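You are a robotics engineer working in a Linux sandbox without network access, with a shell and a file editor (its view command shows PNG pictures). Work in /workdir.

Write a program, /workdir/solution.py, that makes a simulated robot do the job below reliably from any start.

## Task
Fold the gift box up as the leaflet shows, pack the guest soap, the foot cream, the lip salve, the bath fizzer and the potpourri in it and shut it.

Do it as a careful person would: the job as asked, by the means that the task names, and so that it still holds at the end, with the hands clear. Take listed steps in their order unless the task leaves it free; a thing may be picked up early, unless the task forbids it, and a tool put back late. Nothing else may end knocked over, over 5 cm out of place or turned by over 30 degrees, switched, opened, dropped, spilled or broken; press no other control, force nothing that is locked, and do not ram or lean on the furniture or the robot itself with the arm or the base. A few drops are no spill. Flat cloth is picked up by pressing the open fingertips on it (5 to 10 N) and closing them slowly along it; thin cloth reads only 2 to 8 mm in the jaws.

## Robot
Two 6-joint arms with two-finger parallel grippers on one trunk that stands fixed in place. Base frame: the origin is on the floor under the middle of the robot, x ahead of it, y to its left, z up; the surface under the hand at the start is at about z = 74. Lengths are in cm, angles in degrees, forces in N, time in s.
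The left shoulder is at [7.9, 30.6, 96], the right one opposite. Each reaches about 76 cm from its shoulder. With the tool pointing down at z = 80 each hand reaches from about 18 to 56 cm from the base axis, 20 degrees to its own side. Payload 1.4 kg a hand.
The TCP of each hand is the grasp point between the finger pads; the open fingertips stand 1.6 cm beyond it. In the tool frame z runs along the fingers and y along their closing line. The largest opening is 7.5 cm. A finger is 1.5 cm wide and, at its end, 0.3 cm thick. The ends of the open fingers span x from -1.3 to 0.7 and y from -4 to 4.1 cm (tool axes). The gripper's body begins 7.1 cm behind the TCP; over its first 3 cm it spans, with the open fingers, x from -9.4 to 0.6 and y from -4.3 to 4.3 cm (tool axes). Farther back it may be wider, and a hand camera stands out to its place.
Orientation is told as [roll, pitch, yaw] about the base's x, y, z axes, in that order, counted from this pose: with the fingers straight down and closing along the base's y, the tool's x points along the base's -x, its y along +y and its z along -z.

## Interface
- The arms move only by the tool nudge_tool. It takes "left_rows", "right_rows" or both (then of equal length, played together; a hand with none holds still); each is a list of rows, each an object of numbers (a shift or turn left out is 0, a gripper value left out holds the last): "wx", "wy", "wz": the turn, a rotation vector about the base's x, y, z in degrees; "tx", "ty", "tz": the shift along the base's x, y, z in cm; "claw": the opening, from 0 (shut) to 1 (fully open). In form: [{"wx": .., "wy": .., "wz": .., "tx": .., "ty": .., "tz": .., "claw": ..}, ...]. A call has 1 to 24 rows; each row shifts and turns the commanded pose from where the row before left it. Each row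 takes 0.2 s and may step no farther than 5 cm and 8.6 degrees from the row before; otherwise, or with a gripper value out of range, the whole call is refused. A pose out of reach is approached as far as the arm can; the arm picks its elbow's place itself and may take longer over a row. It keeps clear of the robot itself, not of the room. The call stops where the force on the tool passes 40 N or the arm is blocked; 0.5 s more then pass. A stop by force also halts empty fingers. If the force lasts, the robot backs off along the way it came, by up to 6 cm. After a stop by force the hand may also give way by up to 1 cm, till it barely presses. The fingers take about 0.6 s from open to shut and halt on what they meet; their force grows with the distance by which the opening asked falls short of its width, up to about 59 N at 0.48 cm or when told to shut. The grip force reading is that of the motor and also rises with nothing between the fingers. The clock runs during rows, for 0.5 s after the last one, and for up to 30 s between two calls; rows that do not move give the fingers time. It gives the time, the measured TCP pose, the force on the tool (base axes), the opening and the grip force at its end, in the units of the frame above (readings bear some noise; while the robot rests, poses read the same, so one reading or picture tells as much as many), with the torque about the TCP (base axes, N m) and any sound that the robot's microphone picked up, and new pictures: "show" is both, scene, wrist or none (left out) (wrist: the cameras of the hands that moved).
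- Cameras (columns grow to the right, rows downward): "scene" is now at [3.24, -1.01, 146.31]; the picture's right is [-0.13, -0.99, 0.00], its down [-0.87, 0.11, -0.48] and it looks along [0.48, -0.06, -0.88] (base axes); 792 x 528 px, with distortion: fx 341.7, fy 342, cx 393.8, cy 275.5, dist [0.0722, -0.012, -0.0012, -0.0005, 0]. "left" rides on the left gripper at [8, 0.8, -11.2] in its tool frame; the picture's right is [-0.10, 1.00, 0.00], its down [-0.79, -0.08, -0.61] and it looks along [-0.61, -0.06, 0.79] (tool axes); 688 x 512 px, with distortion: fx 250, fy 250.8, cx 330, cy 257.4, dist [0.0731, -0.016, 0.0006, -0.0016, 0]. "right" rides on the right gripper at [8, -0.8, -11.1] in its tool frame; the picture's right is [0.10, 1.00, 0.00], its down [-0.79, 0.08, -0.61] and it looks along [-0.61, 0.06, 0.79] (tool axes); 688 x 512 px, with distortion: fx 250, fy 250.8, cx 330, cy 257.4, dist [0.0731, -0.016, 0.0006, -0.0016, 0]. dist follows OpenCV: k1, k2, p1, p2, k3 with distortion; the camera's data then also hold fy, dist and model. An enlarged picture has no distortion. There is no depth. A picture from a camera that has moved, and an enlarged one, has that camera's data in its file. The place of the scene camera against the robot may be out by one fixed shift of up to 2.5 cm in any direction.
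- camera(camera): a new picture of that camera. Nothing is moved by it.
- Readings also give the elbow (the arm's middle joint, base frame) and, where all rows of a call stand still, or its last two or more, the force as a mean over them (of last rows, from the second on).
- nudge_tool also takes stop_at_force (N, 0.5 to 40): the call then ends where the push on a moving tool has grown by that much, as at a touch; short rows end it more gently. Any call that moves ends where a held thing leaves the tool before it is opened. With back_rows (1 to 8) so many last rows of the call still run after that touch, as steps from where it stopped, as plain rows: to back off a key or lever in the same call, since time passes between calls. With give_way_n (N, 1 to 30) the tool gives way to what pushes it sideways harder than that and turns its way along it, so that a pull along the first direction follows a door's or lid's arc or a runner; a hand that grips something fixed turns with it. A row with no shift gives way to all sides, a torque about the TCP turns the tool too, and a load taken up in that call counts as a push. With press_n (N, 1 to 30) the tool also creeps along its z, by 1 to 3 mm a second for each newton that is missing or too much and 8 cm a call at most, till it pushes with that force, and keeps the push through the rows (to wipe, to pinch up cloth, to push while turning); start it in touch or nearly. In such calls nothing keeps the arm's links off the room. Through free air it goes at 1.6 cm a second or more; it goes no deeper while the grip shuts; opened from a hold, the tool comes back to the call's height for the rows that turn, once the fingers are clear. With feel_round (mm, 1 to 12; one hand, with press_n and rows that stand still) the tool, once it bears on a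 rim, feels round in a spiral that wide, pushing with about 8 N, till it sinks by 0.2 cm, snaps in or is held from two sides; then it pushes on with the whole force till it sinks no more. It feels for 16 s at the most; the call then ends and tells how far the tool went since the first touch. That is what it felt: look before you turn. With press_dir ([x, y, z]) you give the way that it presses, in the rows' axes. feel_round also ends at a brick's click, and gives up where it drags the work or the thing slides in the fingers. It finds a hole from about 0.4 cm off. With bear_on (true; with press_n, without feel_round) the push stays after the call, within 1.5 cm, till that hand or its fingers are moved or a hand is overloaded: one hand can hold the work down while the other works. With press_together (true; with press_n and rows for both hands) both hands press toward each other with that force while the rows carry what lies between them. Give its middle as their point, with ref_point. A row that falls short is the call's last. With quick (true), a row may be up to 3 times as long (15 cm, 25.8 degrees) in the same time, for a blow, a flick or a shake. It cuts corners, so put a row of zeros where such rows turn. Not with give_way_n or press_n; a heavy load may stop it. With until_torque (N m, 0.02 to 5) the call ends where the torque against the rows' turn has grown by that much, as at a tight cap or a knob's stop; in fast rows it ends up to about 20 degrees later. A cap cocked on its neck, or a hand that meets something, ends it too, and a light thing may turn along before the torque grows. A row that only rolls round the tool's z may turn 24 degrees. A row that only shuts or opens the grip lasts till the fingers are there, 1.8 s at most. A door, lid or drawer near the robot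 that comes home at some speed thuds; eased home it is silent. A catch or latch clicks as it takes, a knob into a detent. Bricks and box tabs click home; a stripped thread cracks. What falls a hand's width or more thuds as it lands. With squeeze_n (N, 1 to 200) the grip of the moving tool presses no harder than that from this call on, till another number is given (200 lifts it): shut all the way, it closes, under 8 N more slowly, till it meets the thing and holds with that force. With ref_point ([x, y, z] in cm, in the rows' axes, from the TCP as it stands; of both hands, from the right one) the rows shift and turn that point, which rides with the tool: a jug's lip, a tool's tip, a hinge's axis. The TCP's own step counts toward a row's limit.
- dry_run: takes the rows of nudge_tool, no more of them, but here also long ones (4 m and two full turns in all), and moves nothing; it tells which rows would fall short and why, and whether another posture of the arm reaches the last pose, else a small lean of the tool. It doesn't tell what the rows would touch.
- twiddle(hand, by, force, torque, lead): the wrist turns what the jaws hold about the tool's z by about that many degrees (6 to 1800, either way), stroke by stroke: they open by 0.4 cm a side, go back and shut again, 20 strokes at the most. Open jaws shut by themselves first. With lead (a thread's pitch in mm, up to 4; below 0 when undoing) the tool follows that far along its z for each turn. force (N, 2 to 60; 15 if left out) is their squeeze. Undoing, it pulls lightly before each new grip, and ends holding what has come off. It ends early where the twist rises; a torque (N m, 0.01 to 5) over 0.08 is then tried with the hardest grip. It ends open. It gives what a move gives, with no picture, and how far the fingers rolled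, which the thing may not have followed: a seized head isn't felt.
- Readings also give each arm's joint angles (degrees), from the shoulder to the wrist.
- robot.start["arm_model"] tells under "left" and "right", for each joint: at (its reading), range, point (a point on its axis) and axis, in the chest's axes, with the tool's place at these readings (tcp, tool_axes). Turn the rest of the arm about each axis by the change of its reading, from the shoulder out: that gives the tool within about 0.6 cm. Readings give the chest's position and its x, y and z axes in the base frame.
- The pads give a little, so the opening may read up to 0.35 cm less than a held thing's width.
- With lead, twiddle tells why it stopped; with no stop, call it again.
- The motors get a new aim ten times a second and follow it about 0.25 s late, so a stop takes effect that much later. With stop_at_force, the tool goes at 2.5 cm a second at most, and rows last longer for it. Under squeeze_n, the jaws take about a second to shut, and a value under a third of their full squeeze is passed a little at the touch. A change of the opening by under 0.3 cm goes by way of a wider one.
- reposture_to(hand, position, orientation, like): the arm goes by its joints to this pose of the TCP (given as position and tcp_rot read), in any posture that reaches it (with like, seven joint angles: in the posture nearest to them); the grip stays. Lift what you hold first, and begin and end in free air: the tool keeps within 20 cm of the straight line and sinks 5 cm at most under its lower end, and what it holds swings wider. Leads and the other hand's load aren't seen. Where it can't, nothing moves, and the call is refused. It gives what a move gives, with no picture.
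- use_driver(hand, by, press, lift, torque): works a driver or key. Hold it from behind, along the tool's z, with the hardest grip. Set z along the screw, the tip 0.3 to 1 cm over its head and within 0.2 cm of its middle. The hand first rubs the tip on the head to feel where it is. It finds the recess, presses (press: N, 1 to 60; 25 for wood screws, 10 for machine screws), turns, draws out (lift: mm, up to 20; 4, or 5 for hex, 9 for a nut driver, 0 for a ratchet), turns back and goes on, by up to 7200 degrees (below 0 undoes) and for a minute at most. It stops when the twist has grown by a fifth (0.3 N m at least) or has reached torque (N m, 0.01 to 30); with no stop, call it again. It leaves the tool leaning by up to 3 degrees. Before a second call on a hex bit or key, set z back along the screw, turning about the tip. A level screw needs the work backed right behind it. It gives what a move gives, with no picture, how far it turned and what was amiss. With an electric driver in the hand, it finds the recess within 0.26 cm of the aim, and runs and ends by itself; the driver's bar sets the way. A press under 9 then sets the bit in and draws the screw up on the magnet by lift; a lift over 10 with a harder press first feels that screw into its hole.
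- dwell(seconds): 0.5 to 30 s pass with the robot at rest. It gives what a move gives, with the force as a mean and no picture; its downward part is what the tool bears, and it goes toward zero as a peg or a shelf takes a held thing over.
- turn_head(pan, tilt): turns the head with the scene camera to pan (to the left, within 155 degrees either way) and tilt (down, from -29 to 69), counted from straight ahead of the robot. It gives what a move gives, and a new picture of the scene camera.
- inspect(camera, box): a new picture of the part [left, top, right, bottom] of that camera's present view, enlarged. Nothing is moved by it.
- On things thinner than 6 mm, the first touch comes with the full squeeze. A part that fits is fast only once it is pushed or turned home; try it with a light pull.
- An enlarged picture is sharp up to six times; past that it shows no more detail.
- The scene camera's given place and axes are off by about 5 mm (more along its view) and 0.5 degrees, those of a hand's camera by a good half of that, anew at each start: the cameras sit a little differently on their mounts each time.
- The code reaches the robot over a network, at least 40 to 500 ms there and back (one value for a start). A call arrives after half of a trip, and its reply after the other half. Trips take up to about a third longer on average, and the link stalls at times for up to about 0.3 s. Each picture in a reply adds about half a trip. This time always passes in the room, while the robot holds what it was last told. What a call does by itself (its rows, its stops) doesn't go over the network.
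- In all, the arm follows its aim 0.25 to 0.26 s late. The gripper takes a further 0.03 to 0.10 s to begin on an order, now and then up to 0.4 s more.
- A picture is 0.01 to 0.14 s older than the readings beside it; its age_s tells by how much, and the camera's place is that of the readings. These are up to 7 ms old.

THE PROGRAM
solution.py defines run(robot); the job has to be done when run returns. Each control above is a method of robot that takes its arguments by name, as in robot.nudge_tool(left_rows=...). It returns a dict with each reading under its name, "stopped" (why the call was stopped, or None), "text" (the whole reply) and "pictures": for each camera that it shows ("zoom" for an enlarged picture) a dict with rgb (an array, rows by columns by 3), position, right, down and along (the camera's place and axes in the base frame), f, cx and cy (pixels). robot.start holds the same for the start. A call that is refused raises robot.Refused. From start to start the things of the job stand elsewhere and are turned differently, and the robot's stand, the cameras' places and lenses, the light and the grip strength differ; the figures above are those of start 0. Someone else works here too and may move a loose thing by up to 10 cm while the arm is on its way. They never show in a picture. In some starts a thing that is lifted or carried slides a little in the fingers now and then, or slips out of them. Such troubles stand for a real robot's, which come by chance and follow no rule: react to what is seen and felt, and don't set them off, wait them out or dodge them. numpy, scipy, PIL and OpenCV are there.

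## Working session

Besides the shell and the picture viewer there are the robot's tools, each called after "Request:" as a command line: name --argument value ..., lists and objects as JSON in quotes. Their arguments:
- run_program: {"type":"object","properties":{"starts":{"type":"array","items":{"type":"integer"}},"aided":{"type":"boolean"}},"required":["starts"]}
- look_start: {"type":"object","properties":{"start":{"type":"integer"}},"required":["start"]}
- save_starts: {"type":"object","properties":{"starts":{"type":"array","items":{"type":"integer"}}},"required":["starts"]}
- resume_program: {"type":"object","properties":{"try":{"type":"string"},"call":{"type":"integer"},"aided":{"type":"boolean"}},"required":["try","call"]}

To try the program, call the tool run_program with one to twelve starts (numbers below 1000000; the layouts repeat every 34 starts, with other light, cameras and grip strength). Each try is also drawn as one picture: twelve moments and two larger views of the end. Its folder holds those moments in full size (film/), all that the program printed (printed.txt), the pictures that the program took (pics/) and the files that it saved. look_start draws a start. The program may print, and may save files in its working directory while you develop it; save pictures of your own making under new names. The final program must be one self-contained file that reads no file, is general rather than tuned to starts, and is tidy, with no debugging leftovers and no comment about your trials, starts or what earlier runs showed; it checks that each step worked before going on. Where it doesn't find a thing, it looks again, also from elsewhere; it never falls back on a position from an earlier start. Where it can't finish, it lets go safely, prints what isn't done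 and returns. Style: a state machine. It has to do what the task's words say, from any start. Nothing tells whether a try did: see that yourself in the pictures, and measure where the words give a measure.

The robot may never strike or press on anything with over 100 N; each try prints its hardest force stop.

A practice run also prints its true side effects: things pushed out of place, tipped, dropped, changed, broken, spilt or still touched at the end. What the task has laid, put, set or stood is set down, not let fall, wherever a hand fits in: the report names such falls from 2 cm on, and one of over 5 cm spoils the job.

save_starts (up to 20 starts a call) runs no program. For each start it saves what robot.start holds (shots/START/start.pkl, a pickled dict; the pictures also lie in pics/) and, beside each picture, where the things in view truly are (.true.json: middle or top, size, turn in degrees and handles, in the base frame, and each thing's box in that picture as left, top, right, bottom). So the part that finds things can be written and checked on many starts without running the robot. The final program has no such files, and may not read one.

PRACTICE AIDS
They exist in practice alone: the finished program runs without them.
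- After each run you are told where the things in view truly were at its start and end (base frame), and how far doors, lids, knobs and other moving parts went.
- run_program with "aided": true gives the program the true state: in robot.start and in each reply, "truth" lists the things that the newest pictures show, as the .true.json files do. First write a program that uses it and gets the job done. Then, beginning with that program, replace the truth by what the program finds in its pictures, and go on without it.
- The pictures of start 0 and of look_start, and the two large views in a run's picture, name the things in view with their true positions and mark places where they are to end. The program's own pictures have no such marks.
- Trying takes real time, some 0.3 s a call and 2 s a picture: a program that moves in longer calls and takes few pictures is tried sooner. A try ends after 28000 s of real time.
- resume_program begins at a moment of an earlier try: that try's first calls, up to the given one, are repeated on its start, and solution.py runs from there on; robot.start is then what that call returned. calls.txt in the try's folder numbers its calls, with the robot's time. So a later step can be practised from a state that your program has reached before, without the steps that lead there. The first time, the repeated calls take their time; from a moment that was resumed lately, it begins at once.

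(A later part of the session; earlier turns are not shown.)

```bash
cd /workdir && cat job.py
```

```text
from folding import *
from packing import *


# ---------------------------------------------------------------- the job

class Job(Folding, Packing):
    """The state machine. Each state does one step, checks it and names the state that follows."""

    TRIES = {'clear': 14, 'drag': 12, 'hand_over': 10, 'pack': 24, 'ears': 8, 'wings': 12, 'flap': 10}

    def __init__(self, robot):
        super().__init__(robot)
        self.state, self.tries, self.squared, self.packed = 'survey', {}, set(), False

    def advance(self):
        """Run one state. Tells whether to go on."""
        self.tries[self.state] = self.tries.get(self.state, 0) + 1
        if self.tries[self.state] > self.TRIES.get(self.state, 6):
            return False
        try:
            self.state = getattr(self, self.state)()
        except (Trouble, self.robot.Refused) as trouble:
            print(f'{self.state}: {trouble}')
            self.let_go()
        return self.state != 'done'

    def let_go(self):
        """Free both hands from whatever they touch and take them out of the way."""
        arms = sorted(self.body.arms, key=lambda arm: -arm.force[2])
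        for step, arm in itertools.product((self.back_off, self.park), arms):
            try:
                step(arm)
            except (Trouble, self.robot.Refused):
                arm.restart()

    def left_to_do(self):
        folded = self.packed or self.state == 'pack'
        missing = [f'packing the {item.name}' for item in self.items if not (folded and self.is_packed(item))]
        return ', '.join(([] if folded else ['folding the box']) + missing + ['shutting the lid'])

    def back_off(self, arm):
        self.move({each: 3 * [STAY] for each in self.body.arms})
        self.release(arm, min(OPEN, arm.opening + 2), 5)
        self.rise(arm, 14)

    @property
    def home(self):
        """Where the box stands for most of the work."""
        return self.station(max(37, self.edge + 7), 1)

    @property
    def first_place(self):
        """Where a finger gets at the near edge of the blank: well on the table, or standing out over it."""
        return self.station(max(37, self.edge + (17 if self.edge < 26.5 else 10.5)))

    def find_blank(self):
        picture, flat = self.eyes.wide(), Shape({})
        outlines = picture.blobs(picture.pink > .6, TABLE)
        if not outlines or cv2.contourArea(outlines[0]) < 500:
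            raise Trouble('the blank is not to be seen')
        moments = cv2.moments(outlines[0])
        middle = np.array([moments['m10'], moments['m01'], 0]) / moments['m00']
        yaw = np.degrees(np.arctan2(-2 * moments['mu11'], moments['mu02'] - moments['mu20'])) / 2
        guesses = [Frame(*(middle - 6.5 * hand * between(Y, -X, yaw))[:2], yaw, hand) for hand in (1, -1)]
        found = [picture.search(guess, flat, np.arange(-4, 4.1, .5), np.arange(-8, 9, 2), .7) for guess in guesses]
        self.box = max(found, key=lambda pair: pair[1])[0]

    def survey(self):
        self.park()
        self.find_blank()
        if self.eyes.level(self.box) < .6:
            raise Trouble('the blank does not look as it should')
        self.find_blank()
        self.edge, self.leaflet = self.eyes.ahead.table_edge(), self.eyes.ahead.leaflet()
        self.aft, self.fore = self.body.arms[::self.box.hand]
        for item in self.items:
            if not self.spot_in(item, self.eyes.ahead):
                self.seek(item)
        return 'calibrate'

    def calibrate(self):
        """Fit each arm's errors to the way its camera sees the blank."""
        for arm in self.body.arms:
            self.look()
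            before, own = self.box, np.array([1, arm.side, 1])
            views = []
            for tip, along, camera in (([38, 12, 92], -UP, Y - X), ([38, 5, 82], -UP, Y - X), ([38, 5, 82], [.5, -.5, -1], Y - X),
                                       ([38, 9, 82], -UP, -X), ([38, 9, 82], [.2, -.7, -1], -X), ([47, 10, 82], -UP, Y),
                                       ([30, 5, 82], [0, -.3, -1], Y), ([42, 28, 88], [0, -.4, -1], Y)):
                self.travel({arm: Aim(own * tip, tool_axes(own * along, own * camera), 0 if views else OPEN)})
                if not views:
                    self.eyes.find_fingertips(arm)
                views.append(self.eyes.hand_pose(arm, self.box))
            self.park()
            self.look()
            if not self.stands_at(before, .4, 1) or not arm.calibrate([view for view in views if view]):
                raise Trouble('the views of the blank do not agree')
        return 'clear'

    def crowded(self, points, margin):
        """Which points lie where the blank or the folding hands will come."""
        goal = self.first_place
        zones = [(self.box.moved((goal.place - self.box.place) * t), (SIDE_END, FRONT_END, FLAP_END)) for t in np.linspace(0, 1, 12)]
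        zones += [(place, (16.5, 25, 41)) for place in (goal, self.home, self.station(34.5))]
        inside = np.zeros(len(points), bool)
        for frame, (side, front, back) in zones:
            x, y, _ = frame.local(points).T
            inside |= (abs(x) < side + margin) & (y > -front - margin) & (y < back + margin)
        return inside

    def clear(self):
        """Move one item that lies in the way to the side."""
        for item in self.items:
            if self.crowded(item.rim(), .7).any():
                self.seek(item)
                arm = self.body.arms[int(item.centre[1] < 0)]
                spots = grid(np.arange(max(30, self.edge + 5), 62, 1.5), arm.side * np.arange(36, 51.1, 1.5), TABLE)
                self.set_aside(arm, item, spots[~self.crowded(spots, 2.2 + np.hypot(*item.size[:2]) / 2)])
                self.park(arm)
                self.seek(item)
                return 'clear'
        return 'drag'

    def drag(self):
        """Slide the blank under two fingertips until it lies square in front of the robot."""
        self.park()
        self.look()
        goal = self.first_place
        if self.stands_at(goal, 1.2, 4):
            return 'near_side'
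        self.slide(goal)
        return 'drag'

    def near_side(self):
        self.look()
        if not self.stands_at(self.first_place, 1.4, 5):
            return 'drag'
        self.hold(self.aft, 11.5, 7, 15, -2 * X - 15 * UP)
        section = Section(self.box, -X, -Y, -3 * Y, 22)
        self.lift_side(self.fore, section, 35, 25)
        self.rise(self.aft, 6)
        self.move({self.aft: [Aim(self.aft.tip + self.box.axes @ [-4, 15, 10])]}, step=3)
        self.roll_side(self.fore, section, (max(37, self.edge + 10.5) - self.box.centre[0] - HALF_WIDTH) * X)
        self.angles['near side'] = 75
        return 'far_side'

    def far_side(self):
        self.park()
        self.look()
        self.measure({'near side': (0, 100)})
        if self.angles['near side'] < 45:
            return 'near_side'
        self.take_wall(self.fore, 'near')
        self.carry(self.fore, self.station(34.5, 2))
        self.move({self.fore: [Aim(force=-(12 if self.edge < 24 else 0) * UP + 2 * X)]})
        self.look()
        section = Section(self.box, X, Y, 6 * Y, 22)
        self.lift_side(self.aft, section, 42, 16)
        self.release(self.fore, 3, 4)
        self.rise(self.fore, 12)
        self.park(self.fore)
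        self.roll_side(self.aft, section, (self.home.centre[0] - self.box.centre[0] + HALF_WIDTH) * X)
        self.angles['far side'] = 75
        return 'square_sides'

    def measure_sides(self):
        for place in 2 * ('near', 'far'):
            self.measure({place + ' side': (0, 105)})
            for end in ('front', 'back'):
                self.measure({f'{place} {end} ear': (-30, 120)})

    def check_tray(self):
        """Look at the sides and ears with both hands out of the way, and bring the box back if it has strayed."""
        self.park()
        self.look()
        self.measure_sides()
        if self.angles['near side'] > 60 and not self.stands_at(self.home, 3, 8):
            self.take_wall(self.fore, 'near')
            self.carry(self.fore, self.home)
            self.release(self.fore)
            self.park()
            self.look()

    def square_sides(self):
        """Bring each side up to a right angle."""
        self.check_tray()
        for place, arm, holder in (('near', self.fore, self.aft), ('far', self.aft, self.fore)):
            angle, sign = self.angles[place + ' side'], SIGN[place]
            if angle < 45:
                return place + '_side'
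            if angle < 82 or place not in self.squared:
                self.hold(holder, -sign, -6 * sign, 25, 2 * sign * X - 15 * UP)
                self.push_over(arm, place, 15)
                self.rise(holder, 10)
                self.squared.add(place)
                self.angles.update({place + ' side': 87, place + ' front ear': -12, place + ' back ear': -12})
                return 'square_sides'
        return 'ears'

    def ears(self):
        """Turn in the two ears at one end. The back wall cannot rise past an ear that stands out over its crease."""
        self.check_tray()
        leeway = self.tries['ears'] / 2
        for end, arm, holder, least in (('back', self.aft, self.fore, 88), ('front', self.fore, self.aft, 81)):
            places = [place for place in ('far', 'near') if self.angles[f'{place} {end} ear'] < least - leeway]
            if places:
                self.hold(holder, 0, -12 * SIGN[end], 20, -14 * UP)
                for place in places:
                    name = f'{place} {end} ear'
                    self.turn_ear(arm, place, end, 158 + 5 * SIGN[place] + 7 * (self.angles[name] > 60))
                    self.angles[name] = 87
                self.rise(holder, 10)
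                return 'ears'
        return 'front'

    def measure_front(self):
        stages = [(90, 80, 100)] + [(front, min(bend, 55), max(bend - 55, 0)) for front in range(0, 70, 6) for bend in range(0, 130, 9)]
        stages = [{**self.angles, 'front': front, 'top': top, 'inner': inner} for front, top, inner in stages]
        self.angles = self.picture.best_angles(self.box, stages, .5)

    def check_front(self):
        self.park()
        self.look()
        self.measure_front()

    def front(self):
        """Crease the front wall, or roll it in once it is creased."""
        self.check_front()
        self.hold(self.aft, -1.5, 2.4, 30, -2 * Y - 15 * UP)
        self.body.heard = ''
        if self.angles['front'] < 25:
            self.raise_front(self.fore)
            self.angles.update(front=50, top=45, inner=10)
        else:
            self.roll_front(self.fore)
            self.angles.update({'front': 90, 'top': 80, 'inner': 100, 'near side': 89, 'far side': 89,
                                'near front ear': 90, 'far front ear': 90})
        self.rise(self.aft, 12)
        return 'lock' if self.angles['front'] > 80 else 'front'

    def lock(self):
        """See that the tabs of the inner wall are in their slots; each clicks."""
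        self.check_front()
        if self.angles['front'] < 80:
            return 'front'
        self.seat_front(self.fore, 22)
        if self.body.heard.count('click') >= 2:
            return 'hand_over'
        self.travel({self.fore: self.box.aim([0, -8.85, 9], -UP, -X, 4)})
        self.move({self.fore: [self.box.aim([0, -8.85, 2.6])]})
        self.pinch_front(self.fore)
        return 'lock'

    def hand_over(self):
        """Bring one item round to the front while the lid still lies flat."""
        for item in self.items:
            if self.box.local(item.centre)[1] > -HALF_DEPTH:
                self.park()
                self.seek(item)
                arm = self.body.arms[int(item.centre[1] < 0)]
                spots = self.box.at(grid(np.arange(-9, 9.1, 1.5), np.arange(-24, -14.9, 1.5), 0))
                self.set_aside(arm, item, spots[spots[:, 0] > max(30, self.edge + 4.5)])
                self.park()
                self.seek(item)
                return 'hand_over'
        return 'lid'

    @property
    def lid_slope(self):
        return self.angles['back'] + self.angles['lid']

    @property
    def last_place(self):
        """Where the box stands for the work on its lid and for packing."""
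        return self.station(max(38, self.edge + 9.5), 1)

    def measure_lid(self):
        self.look()
        self.measure({'back': (0, 93), 'lid': (0, 96 if self.packed else 60)})
        for name, most in (('near wing', 110), ('far wing', 110), ('flap', 84)):
            self.measure({name: (-15, most)})

    def hold_for_lid(self, turned=False):
        """Hold the box by its front wall, turned a little if the wrist needs it, and look at the lid."""
        if not self.fore.holds:
            self.park()
            self.look()
            self.take_front(self.fore)
        elif self.box.local(self.aft.tip)[1] < 30:
            self.move({self.aft: [Aim(self.aft.tip + self.box.axes @ [-2, 12, 1])]})
        self.park(self.aft)
        goal = self.last_place.moved(UP * turned * self.box.hand * (self.last_place.centre[0] - 19))
        if not self.stands_at(goal, 1.5, 4):
            self.move({self.fore: [Aim(force=ZERO)]})
            self.carry(self.fore, goal)
        self.move({self.fore: [Aim(force=-8 * UP)]})
        self.measure_lid()

    def lid(self):
        """Crease the back wall and the lid."""
        self.hold_for_lid()
        if self.lid_slope > 50:
            return 'wings'
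        if self.lid_slope > 25:
            self.take_flap(self.aft)
        else:
            self.scoop_flap(self.aft, self.fore)
        self.crease_lid(self.aft)
        self.angles.update(back=42, lid=28)
        return 'lid'

    def wings(self):
        """Bend one wing of the lid. A wing that stands out would land on the rim of the side."""
        self.hold_for_lid(turned=True)
        for place in ('far', 'near'):
            name = place + ' wing'
            if name not in self.squared or self.angles[name] < 80 - self.tries['wings']:
                self.turn_wing(self.aft, place, 158 + 8 * (self.angles[name] > 55))
                self.squared.add(name)
                self.angles[name] = 88
                return 'wings'
        return 'flap'

    def flap(self):
        self.hold_for_lid()
        if self.angles['flap'] < 36:
            self.turn_flap(self.aft)
            self.angles['flap'] = 50
            return 'flap'
        self.release(self.fore, 3.6, 9)
        return 'shut' if self.packed else 'pack'

    def pack(self):
        """Put one item into the box, or first to a place from which that can be done."""
        self.park()
        self.look()
        for item in self.items:
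            self.seek(item)
        for item in self.items:
            if not self.is_packed(item):
                plan = self.plan_packing(item)
                if plan:
                    self.transfer(self.fore, *plan)
                else:
                    spots = grid(np.arange(max(36, self.edge + 5), 50, 1.5), self.fore.side * np.arange(18, 45, 1.5), TABLE)
                    self.set_aside(self.fore, item, spots[np.linalg.norm(spots - item.centre, axis=1) > 3])
                return 'pack'
        self.packed = True
        return 'shut'

    def shut(self):
        """Shut the lid, and see with the hands clear that it stays shut."""
        self.park()
        self.measure_lid()
        if self.lid_slope > 174:
            return 'done'
        if self.lid_slope < 42:
            return 'lid'
        if self.lid_slope < 100 and (self.angles['flap'] < 30 or not self.stands_at(self.last_place, 4, 10)):
            return 'flap'
        self.raise_back()
        if self.lower_lid() and self.tuck_flap():
            self.press_lid()
            self.angles.update(back=88, lid=93, flap=85)
        self.leave_box()
        return 'shut'


def run(robot):
    job = Job(robot)
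    while job.advance():
        pass
    if job.state != 'done':
        job.let_go()
        print(f'Gave up in the step "{job.state}". Not done: {job.left_to_do()}.')
```

```bash
cd /workdir && cat folding.py
```

```text
from bench import *


# ---------------------------------------------------------------- folding

SIGN = {'near': -1, 'far': 1, 'front': -1, 'back': 1}


class Section:
    """Hand poses in an upright plane across a hinge. Tilt moves the wrist outward, lean toward the camera's side."""

    def __init__(self, box, out, camera, offset, lean):
        self.box, self.out, self.camera, self.offset, self.lean = box, out, camera, offset, lean

    def way(self, angle):
        return between(self.out, UP, angle)

    def middle(self, point, tilt, width=None, force=None):
        """The middle between the fingertips at the point."""
        back = self.way(90 - tilt)
        return self.box.aim(self.offset + point + back * .9 * sind(self.lean), -between(back, self.camera, self.lean),
                            self.camera, width, force)

    def outer(self, point, tilt, width, force=None, lean=None, twist=0):
        """The corner of the outer fingertip at the point."""
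        lean = self.lean if lean is None else lean
        back, camera = self.way(90 - tilt), between(self.camera, self.way(-tilt), twist)
        across, edge = between(self.way(-tilt), -self.camera, twist), between(camera, -back, lean)
        return self.box.aim(self.offset + point + .9 * edge - across * width / 2, -between(back, camera, lean), edge, width, force)

    def inner(self, point, tilt, width, force):
        """The inner fingertip at the point."""
        return self.middle(point + self.way(-tilt) * width / 2, tilt, width, force)


class Folding(Bench):
    """The strokes that fold the card."""

    def catch(self, arm, section, reach, radius, push):
        """Rock a fingertip under the edge of the flat card. Gives the hand's poses along the arc of that edge."""
        out, rocked = section.out, dict(lean=-5, twist=10)
        start = out * (reach + 1.3)
        self.travel({arm: section.outer(start + 6 * UP, 7, OPEN, **rocked)}, squeeze_n=200)
        self.move({arm: [section.outer(start + UP, 7, OPEN, **rocked)]})
        self.move({arm: [section.outer(start - .2 * UP, 7, OPEN, **rocked), Aim(force=-3 * UP),
                         section.outer(out * (reach - 1) - .2 * UP, 7, OPEN, -2 * UP - push * out, **rocked), STAY]}, step=.4)
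        pivot = out * (min(self.box.local(arm.seen_tip) @ out + 3.5, reach) - radius)

        def on_arc(slope, tilt, depth, squeeze, width, force, **pose):
            point = pivot + section.way(slope) * (radius - squeeze) - section.way(90 - tilt) * depth
            return section.outer(point, tilt, width, force, **pose)

        force, slope = .5 * UP - push * out, 90 / radius
        self.move({arm: [on_arc(0, 7, .15, 1, OPEN, force, **rocked), on_arc(slope, 7, .15, 1, OPEN, force, **rocked),
                         on_arc(slope, 9, .15, 1, OPEN, force, twist=10), on_arc(2 * slope, 12, .15, 1, OPEN, force)]}, step=.6)
        return on_arc

    def lift_side(self, arm, section, slope, tilt):
        """Tip the card up by the edge of a side and take that side in the jaws."""
        on_arc = self.catch(arm, section, SIDE_END, SIDE_END + HALF_WIDTH, 4)
        force, light = UP - 4 * section.out, -2 * section.way(-tilt)
        self.move({arm: [on_arc(20, 14, .3, .5, OPEN, force), on_arc(30, 16, .5, 0, 6, force)]}, step=.8)
        self.move({arm: [on_arc(slope, tilt, 2.6, 0, 3.5, light)]}, step=.8)
        self.move({arm: [on_arc(slope, tilt, 2.6, 0, 0, light), STAY, STAY, STAY]})
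        self.check_grip(arm, .06, 2.5)

    def roll_side(self, arm, section, hinge):
        """Turn the side in the jaws over until it keeps its crease, and let it go."""
        def held(angle, lift=0):
            return section.middle(hinge + (CARD + lift) * UP + section.way(angle) * 1.9, 90 - angle, 0, ZERO)

        self.move({arm: [held(77, 3), held(92)]})
        self.move({arm: [held(115), held(137)]})
        self.wait(3)
        self.move({arm: [held(100), held(78, 1.5)]})
        self.release(arm, 2)

    def take_wall(self, arm, place):
        """Grip a standing side from above."""
        out, angle = SIGN[place] * X, self.angles[place + ' side']
        end = Y if arm is self.aft else -Y
        section = Section(self.box, out, end, ZERO, 22)

        def held(radius, width=None):
            return section.middle(HALF_WIDTH * out + section.way(angle) * radius, 5, width)

        self.travel({arm: held(9, 5)})
        self.grip(arm, held(2.2), .06, .7)

    def push_over(self, arm, place, force):
        """Press a side far inward with a fingertip, so that it springs back to upright."""
        out, end = SIGN[place] * X, SIGN[place] * Y
        section, hinge = Section(self.box, out, end, 4 * end, 15), HALF_WIDTH * out

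        def against(angle, push):
            point = hinge + section.way(angle) * 3.4 + section.way(angle - 90) * .15 + .3 * out
            return section.middle(point, 0, 0, push * section.way(angle + 90))

        outside = hinge + out * (WALL * cosd(self.angles[place + ' side']) + 1.8)
        self.travel({arm: section.middle(outside + 8 * UP, 0, 0)})
        self.move({arm: [section.middle(outside + 3.4 * UP, 0), against(90, 2), against(110, 4), against(130, 6),
                         against(150, force), STAY]}, step=1)
        self.wait(8)
        self.move({arm: [against(150, 4), against(120, 2), against(90, 0), section.middle(hinge + 1.8 * out + 3.4 * UP, 0),
                         section.middle(hinge + 1.8 * out + 10 * UP, 0)]}, step=1.5)

    def turn_ear(self, arm, place, end, top):
        """Grip an ear from above and swing it in to the top angle."""
        out, along = SIGN[place] * X, SIGN[end] * Y
        corner, rest = HALF_WIDTH * out + 8.82 * along, self.angles[f'{place} {end} ear']
        first, radius = (max(rest, 0), 4.3) if place == 'far' else (max(rest, 20), 3.3)

        def held(angle, height=2.9, width=None, jaws=None):
            return self.box.aim(corner + height * UP + between(along, -out, angle) * radius, -UP,
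                                SIGN[place] * between(along, -out, angle if jaws is None else jaws), width)

        self.travel({arm: held(rest - 8, 9, 4.5, first)})
        self.move({arm: [held(rest - 8, 2.9, 4.5, first), STAY]}, step=1.2)
        self.grip(arm, held(first, width=0), .06, .7)
        self.move({arm: [held(angle) for angle in np.linspace(first, top, 12)[1:]]})
        self.wait(5)
        self.move({arm: [held(angle) for angle in np.linspace(top, 92, 5)[1:]]})
        self.release(arm, 2.5, 7)

    def raise_front(self, arm):
        """Sweep the front wall up and push its inner part over the ears."""
        section = Section(self.box, -Y, -X, .9 * X, 22)
        on_arc = self.catch(arm, section, FRONT_END, FRONT_END - HALF_DEPTH, 5)
        self.move({arm: [on_arc(30, 10, .3, .5, 6, 4 * Y + UP), on_arc(50, 5, .3, 0, 4, 3 * Y + UP)]}, step=.8)
        self.move({arm: [on_arc(70, 0, .3, 0, 3, 2.5 * Y), on_arc(88, 0, .5, 0, 3, 2.5 * Y)]}, step=.8)
        section, hinge = Section(self.box, -Y, -X, ZERO, 0), -HALF_DEPTH * Y

        def over(angle, push):
            rim = .68 * np.clip((angle - 60) / 30, 0, 1)
            point = hinge + WALL * UP + rim * Y + section.way(90 + angle) * (3.8 - rim) + section.way(angle) * .15
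            return section.middle(point + 2 * Y, 0, 4, -push * section.way(angle))

        self.move({arm: [over(15, 3), over(30, 5)]}, step=.8)
        self.move({arm: [over(45, 5.5), over(60, 5.5), over(75, 6), over(90, 8)]}, step=.8)
        self.wait(6)
        self.move({arm: [over(60, 2), over(30, 0), over(0, 0), section.middle(hinge - 2.5 * Y + 9 * UP, 0),
                         section.middle(hinge - 2.5 * Y + 13 * UP, 0)]}, step=1.2)

    def roll_front(self, arm):
        """Draw the creased inner wall down inside the front wall and pinch the two together."""
        section = Section(self.box, -Y, -X, ZERO, 0)

        def at(y, z, tilt, width=5, force=ZERO):
            return section.inner((y - HALF_DEPTH) * Y + z * UP, tilt, width, force)

        self.travel({arm: at(-5.5, 13, 38)}, squeeze_n=200)
        self.move({arm: [at(-5, 7, 38), at(0, 7.2, 38, 5, 1.5 * Y), at(2.8, 6.6, 38, 4.6, 2 * Y - 2 * UP)]}, step=.9)
        self.move({arm: [at(3.6, 5.3, 25, 4.4, -6 * UP), STAY, at(3.5, 3.8, 10, 4, -10 * UP), STAY, at(2.9, 2.8, 5, 3.4, -9 * UP),
                         STAY, at(2, 2.2, 0, 2.4, -6 * UP), STAY]}, step=.4, swing=3)
        self.pinch_front(arm)

    def pinch_front(self, arm):
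        """Pinch the two layers of the front wall, then hold them lightly and stroke them down, so that the tabs drop in."""
        def at(tilt, width=None, force=None):
            return self.box.aim([0, -8.85, 2], between(-UP, Y, tilt), -X, width, force)

        self.move({arm: [at(0, 0, -3 * UP), STAY, STAY, STAY]}, step=.4, squeeze_n=200)
        self.check_grip(arm, .6, 1.3, 'inner wall')
        arm.holds = False
        for tilt in (0, 5, -5):
            if self.body.heard.count('click') < 2:
                self.move({arm: [at(tilt, force=-8 * UP), STAY, STAY, Aim(force=ZERO), STAY]}, swing=2, squeeze_n=14)
        self.release(arm, 4, 10)

    def seat_front(self, arm, force):
        """Press on the rim of the front wall until its tabs go home."""
        self.travel({arm: self.box.aim([0, -8.7, 10], -UP, -Y, OPEN)})
        self.move({arm: [self.box.aim([0, -8.7, 6.1])]})
        self.move({arm: [self.box.aim([0, -8.7, 5.2]), Aim(force=-force * UP), STAY]}, step=.4)
        self.rise(arm, 10)

    def take_front(self, arm):
        """Grip the front wall from above, leaning back out of the other arm's way."""
        x = np.clip(36.5 - self.box.at(-HALF_DEPTH * Y)[0], -2, 6)
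        self.travel({arm: self.box.aim([x, -8.85, 9], between(-UP, X, 28), -X, 3.6)}, squeeze_n=200)
        self.grip(arm, self.box.aim([x, -8.85, 2.4]), .55, 1.3)

    def scoop_flap(self, arm, holder):
        """Tip the box to get a finger under the flat flap, and take it in the jaws."""
        section = Section(self.box, Y, -X, 3.4 * X, 18)
        self.travel({arm: section.outer((FLAP_END + 1.5) * Y + 6 * UP, 35, OPEN)}, squeeze_n=200)
        self.move({arm: [section.outer((FLAP_END + 1.5) * Y + 1.3 * UP, 35, OPEN)]})
        tip, R = holder.tip, holder.R
        pitch, heel = turn(np.cross(self.box.axes @ Y, UP) * 9), self.box.at(-9.3 * Y)
        self.move({holder: [Aim(force=UP), Aim(heel + pitch @ (tip - heel) + UP, pitch @ R), STAY]}, swing=4)
        self.move({arm: [section.outer((FLAP_END - 2.5) * Y + 1.3 * UP, 35, OPEN)]}, step=1)
        self.move({arm: [section.outer((FLAP_END - 2) * Y + 2.2 * UP, 35, OPEN)], holder: [Aim(tip, R), Aim(force=-10 * UP)]},
                  step=1, swing=4)

        def under(slope, tilt, width, force):
            return section.outer(11 * Y + section.way(slope) * 24.6 - section.way(90 - tilt) * 2.2, tilt, width, force)

        self.move({arm: [under(20, 35, OPEN, -2 * Y), under(35, 40, OPEN, -2 * Y)]}, step=1.2)
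        self.grip(arm, under(45, 40, 0, ZERO), .06, 1.2)

    def crease_lid(self, arm):
        """Swing the back wall up by the flap, then push along the lid so that it bends at its own crease."""
        section = Section(self.box, Y, -X, 2.5 * X, 20)

        def held(back, lid, force=None):
            hand = min(lid, 100)
            point = HALF_DEPTH * Y + WALL * section.way(back) + 17 * section.way(lid) + 2 * section.way(hand)
            return section.middle(point, 90 - hand, None, force)

        self.move({arm: [held(55, 70), held(75, 90), held(90, 112)]})
        self.wait(6)
        self.move({arm: [held(65, 112, -6 * section.way(112)), held(42, 108, -7 * section.way(108))]}, step=.8)
        self.wait(4)
        self.move({arm: [held(45, 78, ZERO)]})
        self.release(arm, 5, 5)

    def turn_wing(self, arm, place, top):
        """Grip a wing from the flap's end and swing it in to the top angle."""
        out, rest = SIGN[place] * X, self.angles[place + ' wing']
        first, lift = (max(rest, 0), 5) if place == 'far' else (max(rest, 20), 0)

        def held(angle, distance=13, width=None, jaws=None):
            back = self.angles['back'] + lift * max(0, angle - first) / (top - first)
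            lid = back + self.angles['lid']
            up_lid, inward = between(Y, UP, lid), between(Y, UP, lid + 90)
            point = 8.2 * out + HALF_DEPTH * Y + WALL * between(Y, UP, back) + distance * up_lid + 3.6 * between(out, inward, angle)
            return self.box.aim(point, -up_lid, -between(out, inward, angle if jaws is None else jaws), width)

        self.travel({arm: held(rest, 24, 6, first)})
        self.move({arm: [held(rest, 13, 6, first), STAY]}, step=1.5)
        self.grip(arm, held(first, width=0), .06, .7)
        self.move({arm: [held(angle) for angle in np.linspace(first, top, 12)[1:]]})
        self.wait(7)
        self.move({arm: [held(angle) for angle in np.linspace(top, 88, 6)[1:]]})
        self.release(arm, 1.5, 11.5)

    def take_flap(self, arm):
        """Grip the flap of the raised lid. Gives the hand's poses as the flap is bent and the lid sags."""
        section, back, lid = Section(self.box, Y, -X, 3 * X, 15), self.angles['back'], self.angles['back'] + self.angles['lid']

        def held(angle, sag=0, radius=1.8, width=None):
            point = HALF_DEPTH * Y + WALL * section.way(back - sag) + LID * section.way(lid - sag) + radius * section.way(lid + angle)
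            return section.middle(point, 90 - lid - angle, width)

        self.travel({arm: held(self.angles['flap'], 0, 8, 6)}, squeeze_n=200)
        self.grip(arm, held(self.angles['flap']), .06, .7)
        return held

    def turn_flap(self, arm):
        """Swing the flap toward the box."""
        held = self.take_flap(arm)
        sag = np.clip(self.angles['back'] + self.angles['lid'] - 58, 0, 15)
        self.move({arm: [held(*pair) for pair in np.linspace((self.angles['flap'], 0), (85, sag), 6)[1:]]})
        self.move({arm: [held(50)]})
        self.release(arm, 3, 6)

    def behind_lid(self, y, z, tilt, force=ZERO):
        """The open hand with its lower fingertip at this place; the upper one bears on the lid."""
        section = Section(self.box, Y, -X, ZERO, 12)
        return section.middle(y * Y + (z - .3) * UP - section.way(-tilt) * OPEN / 2, tilt, OPEN, force)

    def before_lid(self, y, z, tilt, force=ZERO):
        """The shut hand at the front of the box."""
        return Section(self.box, -Y, -X, ZERO, 12).middle(y * Y + (z - .2) * UP, tilt, 0, force)

    def raise_back(self):
        """Push the back wall upright against a finger at the front wall, so that the wings will pass over the ears."""
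        fore, aft, front = self.fore, self.aft, self.before_lid
        section, rest, lid = Section(self.box, Y, -X, ZERO, 12), self.angles['back'], min(self.angles['lid'], 45)

        def behind(back, push, off=0):
            point = HALF_DEPTH * Y + WALL * section.way(back) + section.way(back + lid - 20) + off * section.way(12)
            return section.middle(point, 60, 0, push * section.way(back + lid + 75))

        steps = np.linspace((rest, 0), (90, 4), 7)
        self.travel({fore: front(-13, 8, 45), aft: behind(rest, 0, 20)}, squeeze_n=200)
        self.move({fore: [front(-11, 3, 45), front(-9.7, 3, 45)], aft: [behind(rest, 0, 6), behind(rest, 0, 2)]})
        self.move({aft: [behind(*step) for step in steps], fore: [front(-9.7, 3, 45, push * Y) for _, push in steps]}, step=.6)
        self.wait(6)
        self.move({aft: [behind(75, 0), behind(55, 0, 2), behind(50, 0, 6)], fore: [front(-9.7, 3, 45)]})

    def lower_lid(self):
        """Push the back wall up and the lid over with the two fingers of one hand. Tells whether the wings went in."""
        fore, aft, back, front = self.fore, self.aft, self.behind_lid, self.before_lid
        self.move({aft: [back(21, 3, 60)]})
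        self.move({aft: [back(19, 3, 60), back(16, 3.4, 60, -2 * Y), back(13, 3.8, 60, -3 * Y), back(10, 3.7, 58, -4.5 * Y - UP)],
                   fore: [front(-9.7, 3, 45, push * Y) for push in (0, 2, 3, 4.5)]}, step=.8)
        self.move({aft: [back(9.8, 3.7, 41, -4 * Y - 4 * UP), STAY]}, swing=3)
        self.wait(3)
        self.move({fore: [front(-10.5, 3, 45), front(-17, 5, 40)], aft: [back(9.8, 3.7, 41, -Y - 4 * UP)]})
        self.angles.update(back=89, lid=64)
        self.look()
        self.move({fore: [front(-13, 7, 0)], aft: [back(9.8, 3.7, 41, -Y - 4 * UP)]})
        return aft.seen_tip[2] - aft.tip[2] < .4

    def tuck_flap(self):
        """Bend the flap in with an upright finger, and let it slide down along that finger. Tells whether the lid came down."""
        fore, aft, back, front = self.fore, self.aft, self.behind_lid, self.before_lid
        self.move({fore: [front(-11, 7, 0), front(-9.7, 6.2, 0, 4 * Y - UP), front(-6.5, 5.7, 10, 6 * Y - UP), STAY],
                   aft: [STAY, back(9.8, 3.7, 41, -4 * Y - UP), back(9.8, 3.7, 41, -6 * Y - UP)]}, step=.5)
        self.move({aft: [back(9.8, 3.7, 18, -5 * Y - 8 * UP)]}, swing=3)
        self.move({fore: [front(-8.6, 6, 8, Y), STAY, front(-10, 6.5, 8)], aft: [back(9.8, 3.7, 18, -2 * Y - 10 * UP)]}, step=.3)
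        self.move({fore: [front(-10, 11, 10), front(-6, 11, 10)], aft: [back(9.8, 3.7, 18, -Y - 8 * UP)]})
        self.move({fore: [front(-6, 6.4, 10)]}, step=.8)
        return fore.seen_tip[2] - fore.tip[2] < .7

    def press_lid(self):
        """Press the lid home and give its creases time to set."""
        self.move({self.fore: [self.before_lid(-6, 5.4, 10, -8 * UP), STAY]}, step=.6)
        self.wait(8)

    def leave_box(self):
        self.move({self.aft: [Aim(force=ZERO), self.behind_lid(12.4, 6, 40), self.behind_lid(22, 6, 50), self.behind_lid(34, 12, 50)]})
        self.rise(self.fore, 14)
```

```bash
cd /workdir && cat packing.py bench.py
```

```text
from bench import *


# ---------------------------------------------------------------- the things to pack

GRIP_HEIGHT = .35


class Grip:
    """A way to hold an item: the fingers lean toward the heading, and the jaws close across it."""

    def __init__(self, item, across, lean):
        self.item, self.across, self.lean = item, across, lean
        self.width = item.size[1 if across % 180 == 0 else 0]
        self.rise = UP * (GRIP_HEIGHT + .9 * sind(lean))

    def axes(self, heading):
        way = between(X, Y, heading)
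        return tool_axes(between(-UP, way, self.lean), -way)

    def hand_room(self, spots, heading, opening, obstacles):
        """For each spot, how far the nearest obstacle is from the fingers and the camera."""
        points = (obstacles - (spots + self.rise)[:, None]) @ self.axes(heading)
        x, y, height = points[..., 0], abs(points[..., 1]), -points[..., 2]
        fingers = np.maximum.reduce([-height, x - .95, (-1 - .9 * height - x) * .74,
                                     y - np.minimum(opening / 2 + .3 + .025 * height ** 2, 4.8)])
        return np.minimum(fingers, np.linalg.norm(points - CAMERA, axis=-1) - 2.8).min(1)

    def item_room(self, spots, heading, obstacles):
        """For each spot, how far the nearest obstacle is from the item."""
        points = ((obstacles - spots[:, None]) @ turn(UP * (heading - self.across)))[..., :2]
        if self.item.round:
            return np.linalg.norm(points, axis=-1).min(1) - self.width / 2
        return (abs(points) - self.item.size[:2] / 2).max(-1).min(1)


class Packing(Bench):
    """Finds, picks up and sets down the five items."""

    def seek(self, item):
        """Look for an item where it was, then with the arms out of the way and the head turned."""
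        if item.centre is not None and self.spot_in(item, self.eyes.close(item.centre[None], 65), item.centre):
            return
        self.park()
        if not any(self.spot_in(item, self.eyes.wide(pan)) for pan in (0, 25, -25)):
            raise Trouble(f'the {item.name} is not to be seen')

    def spot_in(self, item, picture, near=None):
        found = item.find(picture, TABLE, near)
        if found and self.over_base(item.centre):
            item.find(picture, TABLE + CARD, near)
        return found

    def over_base(self, point):
        return abs(self.box.local(point)[:2]).max() < HALF_WIDTH

    def is_packed(self, item):
        rim = self.box.local(item.rim())
        return abs(rim[:, 0]).max() < 7.6 and -7.3 < rim[:, 1].min() and rim[:, 1].max() < 8

    def obstacles(self, item):
        """Points on the other items and on those parts of the card that stand up."""
        card = self.box.at(Shape(self.angles).surface())
        others = [other.centre + (other.rim() - other.centre) * share + UP * z
                  for other in self.items if other is not item for share, z in ((1, 1), (1, other.size[2]), (.5, other.size[2]))]
        return np.concatenate([card[card[:, 2] > TABLE + 1], *others])

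    def plan(self, arm, item, spots, costs, lengthwise, leans, room):
        """The best grip, its heading, and the spot and heading for setting down, or None."""
        obstacles, picks = np.vstack([self.obstacles(item), self.leaflet]), []
        acrosses = [0] if item.round else [0, 180] if item.size[0] > 6.2 else [0, 90, 180, 270]
        for across, lean in itertools.product(acrosses, leans):
            grip = Grip(item, across, lean)
            for skew in range(0, 360, 15) if item.round else (0, -12, 12, -24, 24):
                heading = item.yaw + across + skew
                straight = between(X, Y, heading) @ arm.outward(item.centre)
                free = grip.hand_room(item.centre[None], heading, grip.width + 1.6, obstacles)[0]
                if straight > -.3 and free > -.4:
                    cost = lean / 60 - straight / 2 - min(free, 1.2) + grip.width / 5 + (0 if item.round else abs(skew) / 15)
                    picks.append((cost, heading, grip))
        settings = {}
        for spare, (_, heading, grip) in itertools.product((1.5, 0), sorted(picks, key=lambda pick: pick[0])):
            if arm.reaches(item.centre + grip.rise, grip.axes(heading), spare):
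                if grip not in settings:
                    settings[grip] = self.setting(arm, grip, spots, costs, lengthwise, room, obstacles)
                if settings[grip]:
                    return grip, heading, *settings[grip]
        return None

    def setting(self, arm, grip, spots, costs, lengthwise, room, obstacles):
        """The best spot and heading for setting an item down from this grip, or None."""
        obstacles = obstacles[((obstacles > spots.min(0) - 18) & (obstacles < spots.max(0) + 18)).all(1)]
        obstacles = np.vstack([obstacles, ZERO])
        headings = np.arange(0, 360, 15) if lengthwise is None else bearing(lengthwise) + grip.across + np.array([0, 180])
        choices = []
        for heading in headings:
            straight = between(X, Y, heading) @ arm.outward(spots.mean(0))
            if straight > (.6 if lengthwise is None else -.2):
                free = np.minimum(grip.item_room(spots, heading, obstacles[obstacles[:, 2] < TABLE + 9]),
                                  grip.hand_room(spots, heading, grip.width + .6, obstacles))
                choices += [(cost - min(gap, room) - straight, heading, spot)
                            for spot, cost, gap in zip(spots, costs, free) if gap > room / 3 - .3]
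        for _, heading, spot in sorted(choices, key=lambda choice: choice[0])[:150]:
            if arm.reaches(spot + grip.rise, grip.axes(heading)):
                return spot, heading
        return None

    def transfer(self, arm, grip, heading, spot, last_heading):
        """Pick an item up and set it down, if the hand's camera shows it still where it had been seen."""
        item, seen, yaw = grip.item, grip.item.centre, grip.item.yaw
        obstacles = self.obstacles(item)
        opening = grip.width + 1.6
        room = grip.hand_room(seen[None], heading, opening, np.vstack([obstacles, self.leaflet]))[0]
        opening = min(OPEN, opening + np.clip(room, -.6, 1.6))
        self.fly(arm, seen + 8 * UP, grip.axes(heading), opening, obstacles)
        item.doubted = not self.spot_in(item, self.eyes.hand(arm), seen) and not item.doubted
        spin = 0 if item.round else (item.yaw - yaw + 45) % 90 - 45
        if item.doubted or np.linalg.norm(item.centre - seen) > 2 or abs(spin) > 12:
            return
        tip, R = item.centre + grip.rise, grip.axes(heading + spin)
        self.move({arm: [Aim(tip + 6 * UP, R), Aim(tip + 2.5 * UP)]})
        self.move({arm: [Aim(tip), STAY, Aim(width=0)] + 5 * [STAY]}, step=.7, squeeze_n=20)
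        self.check_grip(arm, grip.width - .7 if item.round else 1.5, grip.width + 1, item.name)
        try:
            self.move({arm: [Aim(tip + 2 * UP)]}, step=1)
            self.set_down(arm, grip, spot, last_heading, obstacles)
        except Trouble:
            if arm.holds:
                self.set_down(arm, grip, seen, heading, obstacles)
            raise

    def set_down(self, arm, grip, spot, heading, obstacles):
        """Bring the held item to the spot, making up for where it sits in the jaws, and let go once it stands."""
        item, tip, R = grip.item, spot + grip.rise, grip.axes(heading)
        self.fly(arm, tip + UP * (7.5 if self.over_base(spot) else 2), R, 0, obstacles, (item.size[0] - 4) / 2)
        slide = ZERO
        if grip.lean <= 25 and item.find(self.eyes.hand(arm), arm.seen_tip[2] - grip.rise[2], arm.seen_tip, 3):
            way = between(X, Y, heading)
            slide = way * np.clip((item.centre - arm.seen_tip) @ way, -2, 2)
        tip = tip - slide
        self.move({arm: [Aim(arm.tip - slide), Aim(tip + 1.5 * UP)]}, step=1.2)
        self.move({arm: [Aim(tip), Aim(force=-2 * UP), STAY, Aim(force=ZERO)]}, step=.4)
        arm.holds = False
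        self.move({arm: [Aim(width=arm.opening + 1.1), STAY, STAY, STAY, Aim(tip + 3 * UP)]}, step=1)
        item.centre, item.yaw = spot, heading - grip.across
        self.rise(arm, 9)

    def fly(self, arm, tip, R, width, obstacles, hang=0):
        """Travel to a pose in front of the leaflet, and no higher than it takes to clear what lies on the way."""
        def drawn_in(point):
            way = arm.outward(point)
            return point - way * max(0, point[0] - CLEAR_AHEAD) / way[0]

        def raised(point):
            return np.r_[point[:2], max(level, point[2])]

        poses = [arm.chain.forward(q)[:2] for q in np.linspace(arm.q, arm.chain.posture(tip, R)[0], 14)[1:-1]]
        poses += [(drawn_in(at), turned) for at, turned in poses]
        level = max(obstacles[np.linalg.norm((obstacles - at - turned @ part)[:, :2], axis=1) < 6.5, 2].max(initial=TABLE)
                    - (turned @ part)[2] + below for at, turned in poses for part, below in ((ZERO, 2.8 + hang), (CAMERA, 4)))
        if np.linalg.norm(raised(drawn_in(arm.tip)) - arm.tip) > .1:
            self.move({arm: [Aim(raised(arm.tip)), Aim(raised(drawn_in(arm.tip)))]}, step=2.5)
        self.travel({arm: Aim(raised(drawn_in(tip)), R, width)})
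        if np.linalg.norm(arm.tip - tip) > .1:
            self.move({arm: [Aim(raised(tip)), Aim(tip)]}, step=2.5)

    def set_aside(self, arm, item, spots):
        """Move an item to the nearest free one of these spots on the table."""
        costs = np.linalg.norm(spots - item.centre, axis=1) / 15
        plan = len(spots) and self.plan(arm, item, spots, costs, None, (0, 10, 20, 25, 30, 35, 40, 44, 48), 3.5)
        if not plan:
            raise Trouble(f'no way to move the {item.name}')
        self.transfer(arm, *plan)

    def plan_packing(self, item):
        spots = grid(np.arange(-6, 6.1, .5), np.arange(-6, 6.1, .5), 0) + item.spot % .5
        half = item.size[:2] / 2 if item.lengthwise is not Y else item.size[1::-1] / 2
        spots = spots[(abs(spots[:, :2] - [0, .3]) + half < 6.95).all(1)]
        lengthwise = None if item.round else self.box.axes @ item.lengthwise
        off = np.linalg.norm(spots - item.spot, axis=1)
        plans = (self.plan(self.fore, item, self.box.at(spots[off < reach]), .6 * off[off < reach], lengthwise, (10, 15, 20, 25), .8)
                 for reach in (.8, 1.6, 15))
        return next(filter(None, plans), None)
from sight import *


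# ---------------------------------------------------------------- the bench

TRAY = [name for name in PANELS if name.endswith(('base', 'side', 'ear', 'front', 'top', 'inner'))]


class Bench:
    """What is known of the things on the table, and the moves and looks that all steps share."""

    def __init__(self, robot):
        self.robot, self.body = robot, Body(robot)
        self.eyes = Eyes(self.body)
        self.move, self.travel, self.wait = self.body.move, self.body.travel, self.body.wait
        self.box = self.edge = self.leaflet = self.fore = self.aft = self.picture = None
        self.angles = dict.fromkeys(PANELS, 0)
        self.items = [Item('potpourri', (5, 4.5, 2), (.02, .3), (.08, 1), (4.3, 4.7), X),
                      Item('bath fizzer', (4.8, 4.8, 2), (-1, -.07), (.02, 1), (-4.4, 4.6)),
                      Item('guest soap', (5.8, 4, 2), (-1, -.06), (-1, -.08), (4.8, -3.3), Y),
                      Item('foot cream', (7.8, 3, 2), (-.03, .16), (-1, -.28), (-2.8, -4.9), X),
                      Item('lip salve', (4.2, 4.2, 1.7), (.27, 1), (-.2, .1), (-1, -.1), top_only=True)]

    def station(self, x, y=0):
        """The box standing square at x, and by y toward the side of its lid."""
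        return Frame(x, y * self.box.hand, 0, self.box.hand)

    def stands_at(self, goal, reach, swing):
        off = self.box.place - goal.place
        return np.hypot(*off[:2]) < reach and abs(off[2]) < swing

    def look(self):
        """Find the box again; where that fails, look wider."""
        shape = Shape(self.angles)
        names = TRAY if self.angles['back'] else PANELS
        found = []
        for spread, margin in ((3, 28), (12, 70)):
            picture = self.eyes.close(self.box.at(shape.edges()), margin)
            steps = np.arange(-spread, spread + .1, .75)
            box = picture.search(self.box, shape, steps, 3 * steps, .6, names)[0]
            found.append((picture, *picture.locate(box, shape, (1, .5, .3), names)))
            if found[-1][2] > .6:
                break
        self.picture, box, share = max(found, key=lambda entry: entry[2])
        if share < .38:
            raise Trouble('the box is not to be seen')
        self.box = box

    def measure(self, ranges):
        """Take the angles of hinges that hang together, {hinge: (low, high)}, from the last look."""
        choices = [np.arange(low, high + 1, 3) for low, high in ranges.values()]
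        for slack in (.35, .03):
            choices = [{**self.angles, **dict(zip(ranges, values))} for values in itertools.product(*choices)]
            self.angles = self.picture.best_angles(self.box, choices, slack)
            choices = [self.angles[name] + np.arange(-6, 7) for name in ranges]

    def rise(self, arm, height):
        """Ease off and lift the hand to at least this height over the table."""
        self.move({arm: [Aim(force=ZERO), Aim(arm.tip + max(0, TABLE + height - arm.tip[2]) * UP)]}, step=2.5)

    def park(self, *arms):
        self.travel({arm: Aim([22, 45 * arm.side, 99], turn(UP * 45 * arm.side) @ TOOL_DOWN) for arm in arms or self.body.arms})

    def pressing(self, arm, point, camera, aside=0):
        """Shut fingers on the flat card, leaning aside from the other arm, and back as far as it takes to reach."""
        for lean in range(5, 46, 5):
            R = tool_axes(turn(-arm.side * aside * X) @ between(-UP, arm.outward(point), lean), camera)
            if arm.reaches(point, R):
                return point + UP * (CARD / 2 + .9 * abs(R[2, 0])), R
        raise Trouble('the box is out of reach')

    def press(self, poses, force):
        """Set the fingertips down at {arm: (tip, R)} and bear on them."""
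        self.travel({arm: Aim(tip + 8 * UP, R, 0) for arm, (tip, R) in poses.items()}, squeeze_n=200)
        self.move({arm: [Aim(tip + UP)] for arm, (tip, _) in poses.items()})
        self.move({arm: [Aim(tip), Aim(force=force)] for arm, (tip, _) in poses.items()}, step=.4)

    def hold(self, arm, x, y, aside, force):
        """Hold the box down."""
        self.press({arm: self.pressing(arm, self.box.at([x, y, 0]), -X, aside)}, self.box.axes @ force)

    def slide(self, goal):
        """Slide the card to the goal under a fingertip of each hand, making up for what they slip."""
        def over(arm, point):
            return self.pressing(arm, np.r_[point[:2], TABLE], 2 * arm.side * Y - X)

        points = {self.fore: -11.5 * Y, self.aft: 21 * Y}
        self.press({arm: over(arm, self.box.at(point)) for arm, point in points.items()}, -10 * UP)
        for _ in range(4):
            paths = {}
            for arm, point in points.items():
                shift = goal.at(point) - self.box.at(point)
                pull = 3 * shift / max(2, np.linalg.norm(shift))
                paths[arm] = [Aim(force=pull - 10 * UP), Aim(*over(arm, arm.tip + shift)), STAY]
            self.move(paths, step=1)
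            self.box = self.box.moved(.8 * (goal.place - self.box.place))
            self.look()
            if self.stands_at(goal, .7, 2):
                break
        self.move({arm: [Aim(arm.seen_tip, force=ZERO), Aim(arm.seen_tip + 9 * UP)] for arm in points})

    def carry(self, arm, goal):
        """Slide the box, which goes with this hand, to the goal."""
        spin = turn(UP * (goal.place - self.box.place)[2])
        self.move({arm: [Aim(goal.centre + spin @ (arm.tip - self.box.centre), spin @ arm.R), STAY]}, step=.8, swing=2.5)
        self.box = goal

    def grip(self, arm, aim, low, high):
        """Bring the open jaws over the card and shut them on it."""
        self.move({arm: [aim, STAY, Aim(width=0), STAY, STAY]}, step=1.5, squeeze_n=200)
        self.check_grip(arm, low, high)

    def check_grip(self, arm, low, high, name='card'):
        if arm.opening >= high:
            self.wait(1)
        arm.holds = low < arm.opening < high
        if not arm.holds:
            raise Trouble(f'the {name} is not in the jaws')

    def release(self, arm, width=3, distance=8):
        """Ease off, open the jaws and draw them back."""
        arm.holds = False
        self.move({arm: [Aim(force=ZERO), Aim(width=width), STAY, STAY, Aim(arm.tip - distance * arm.R[:, 2])]})
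```

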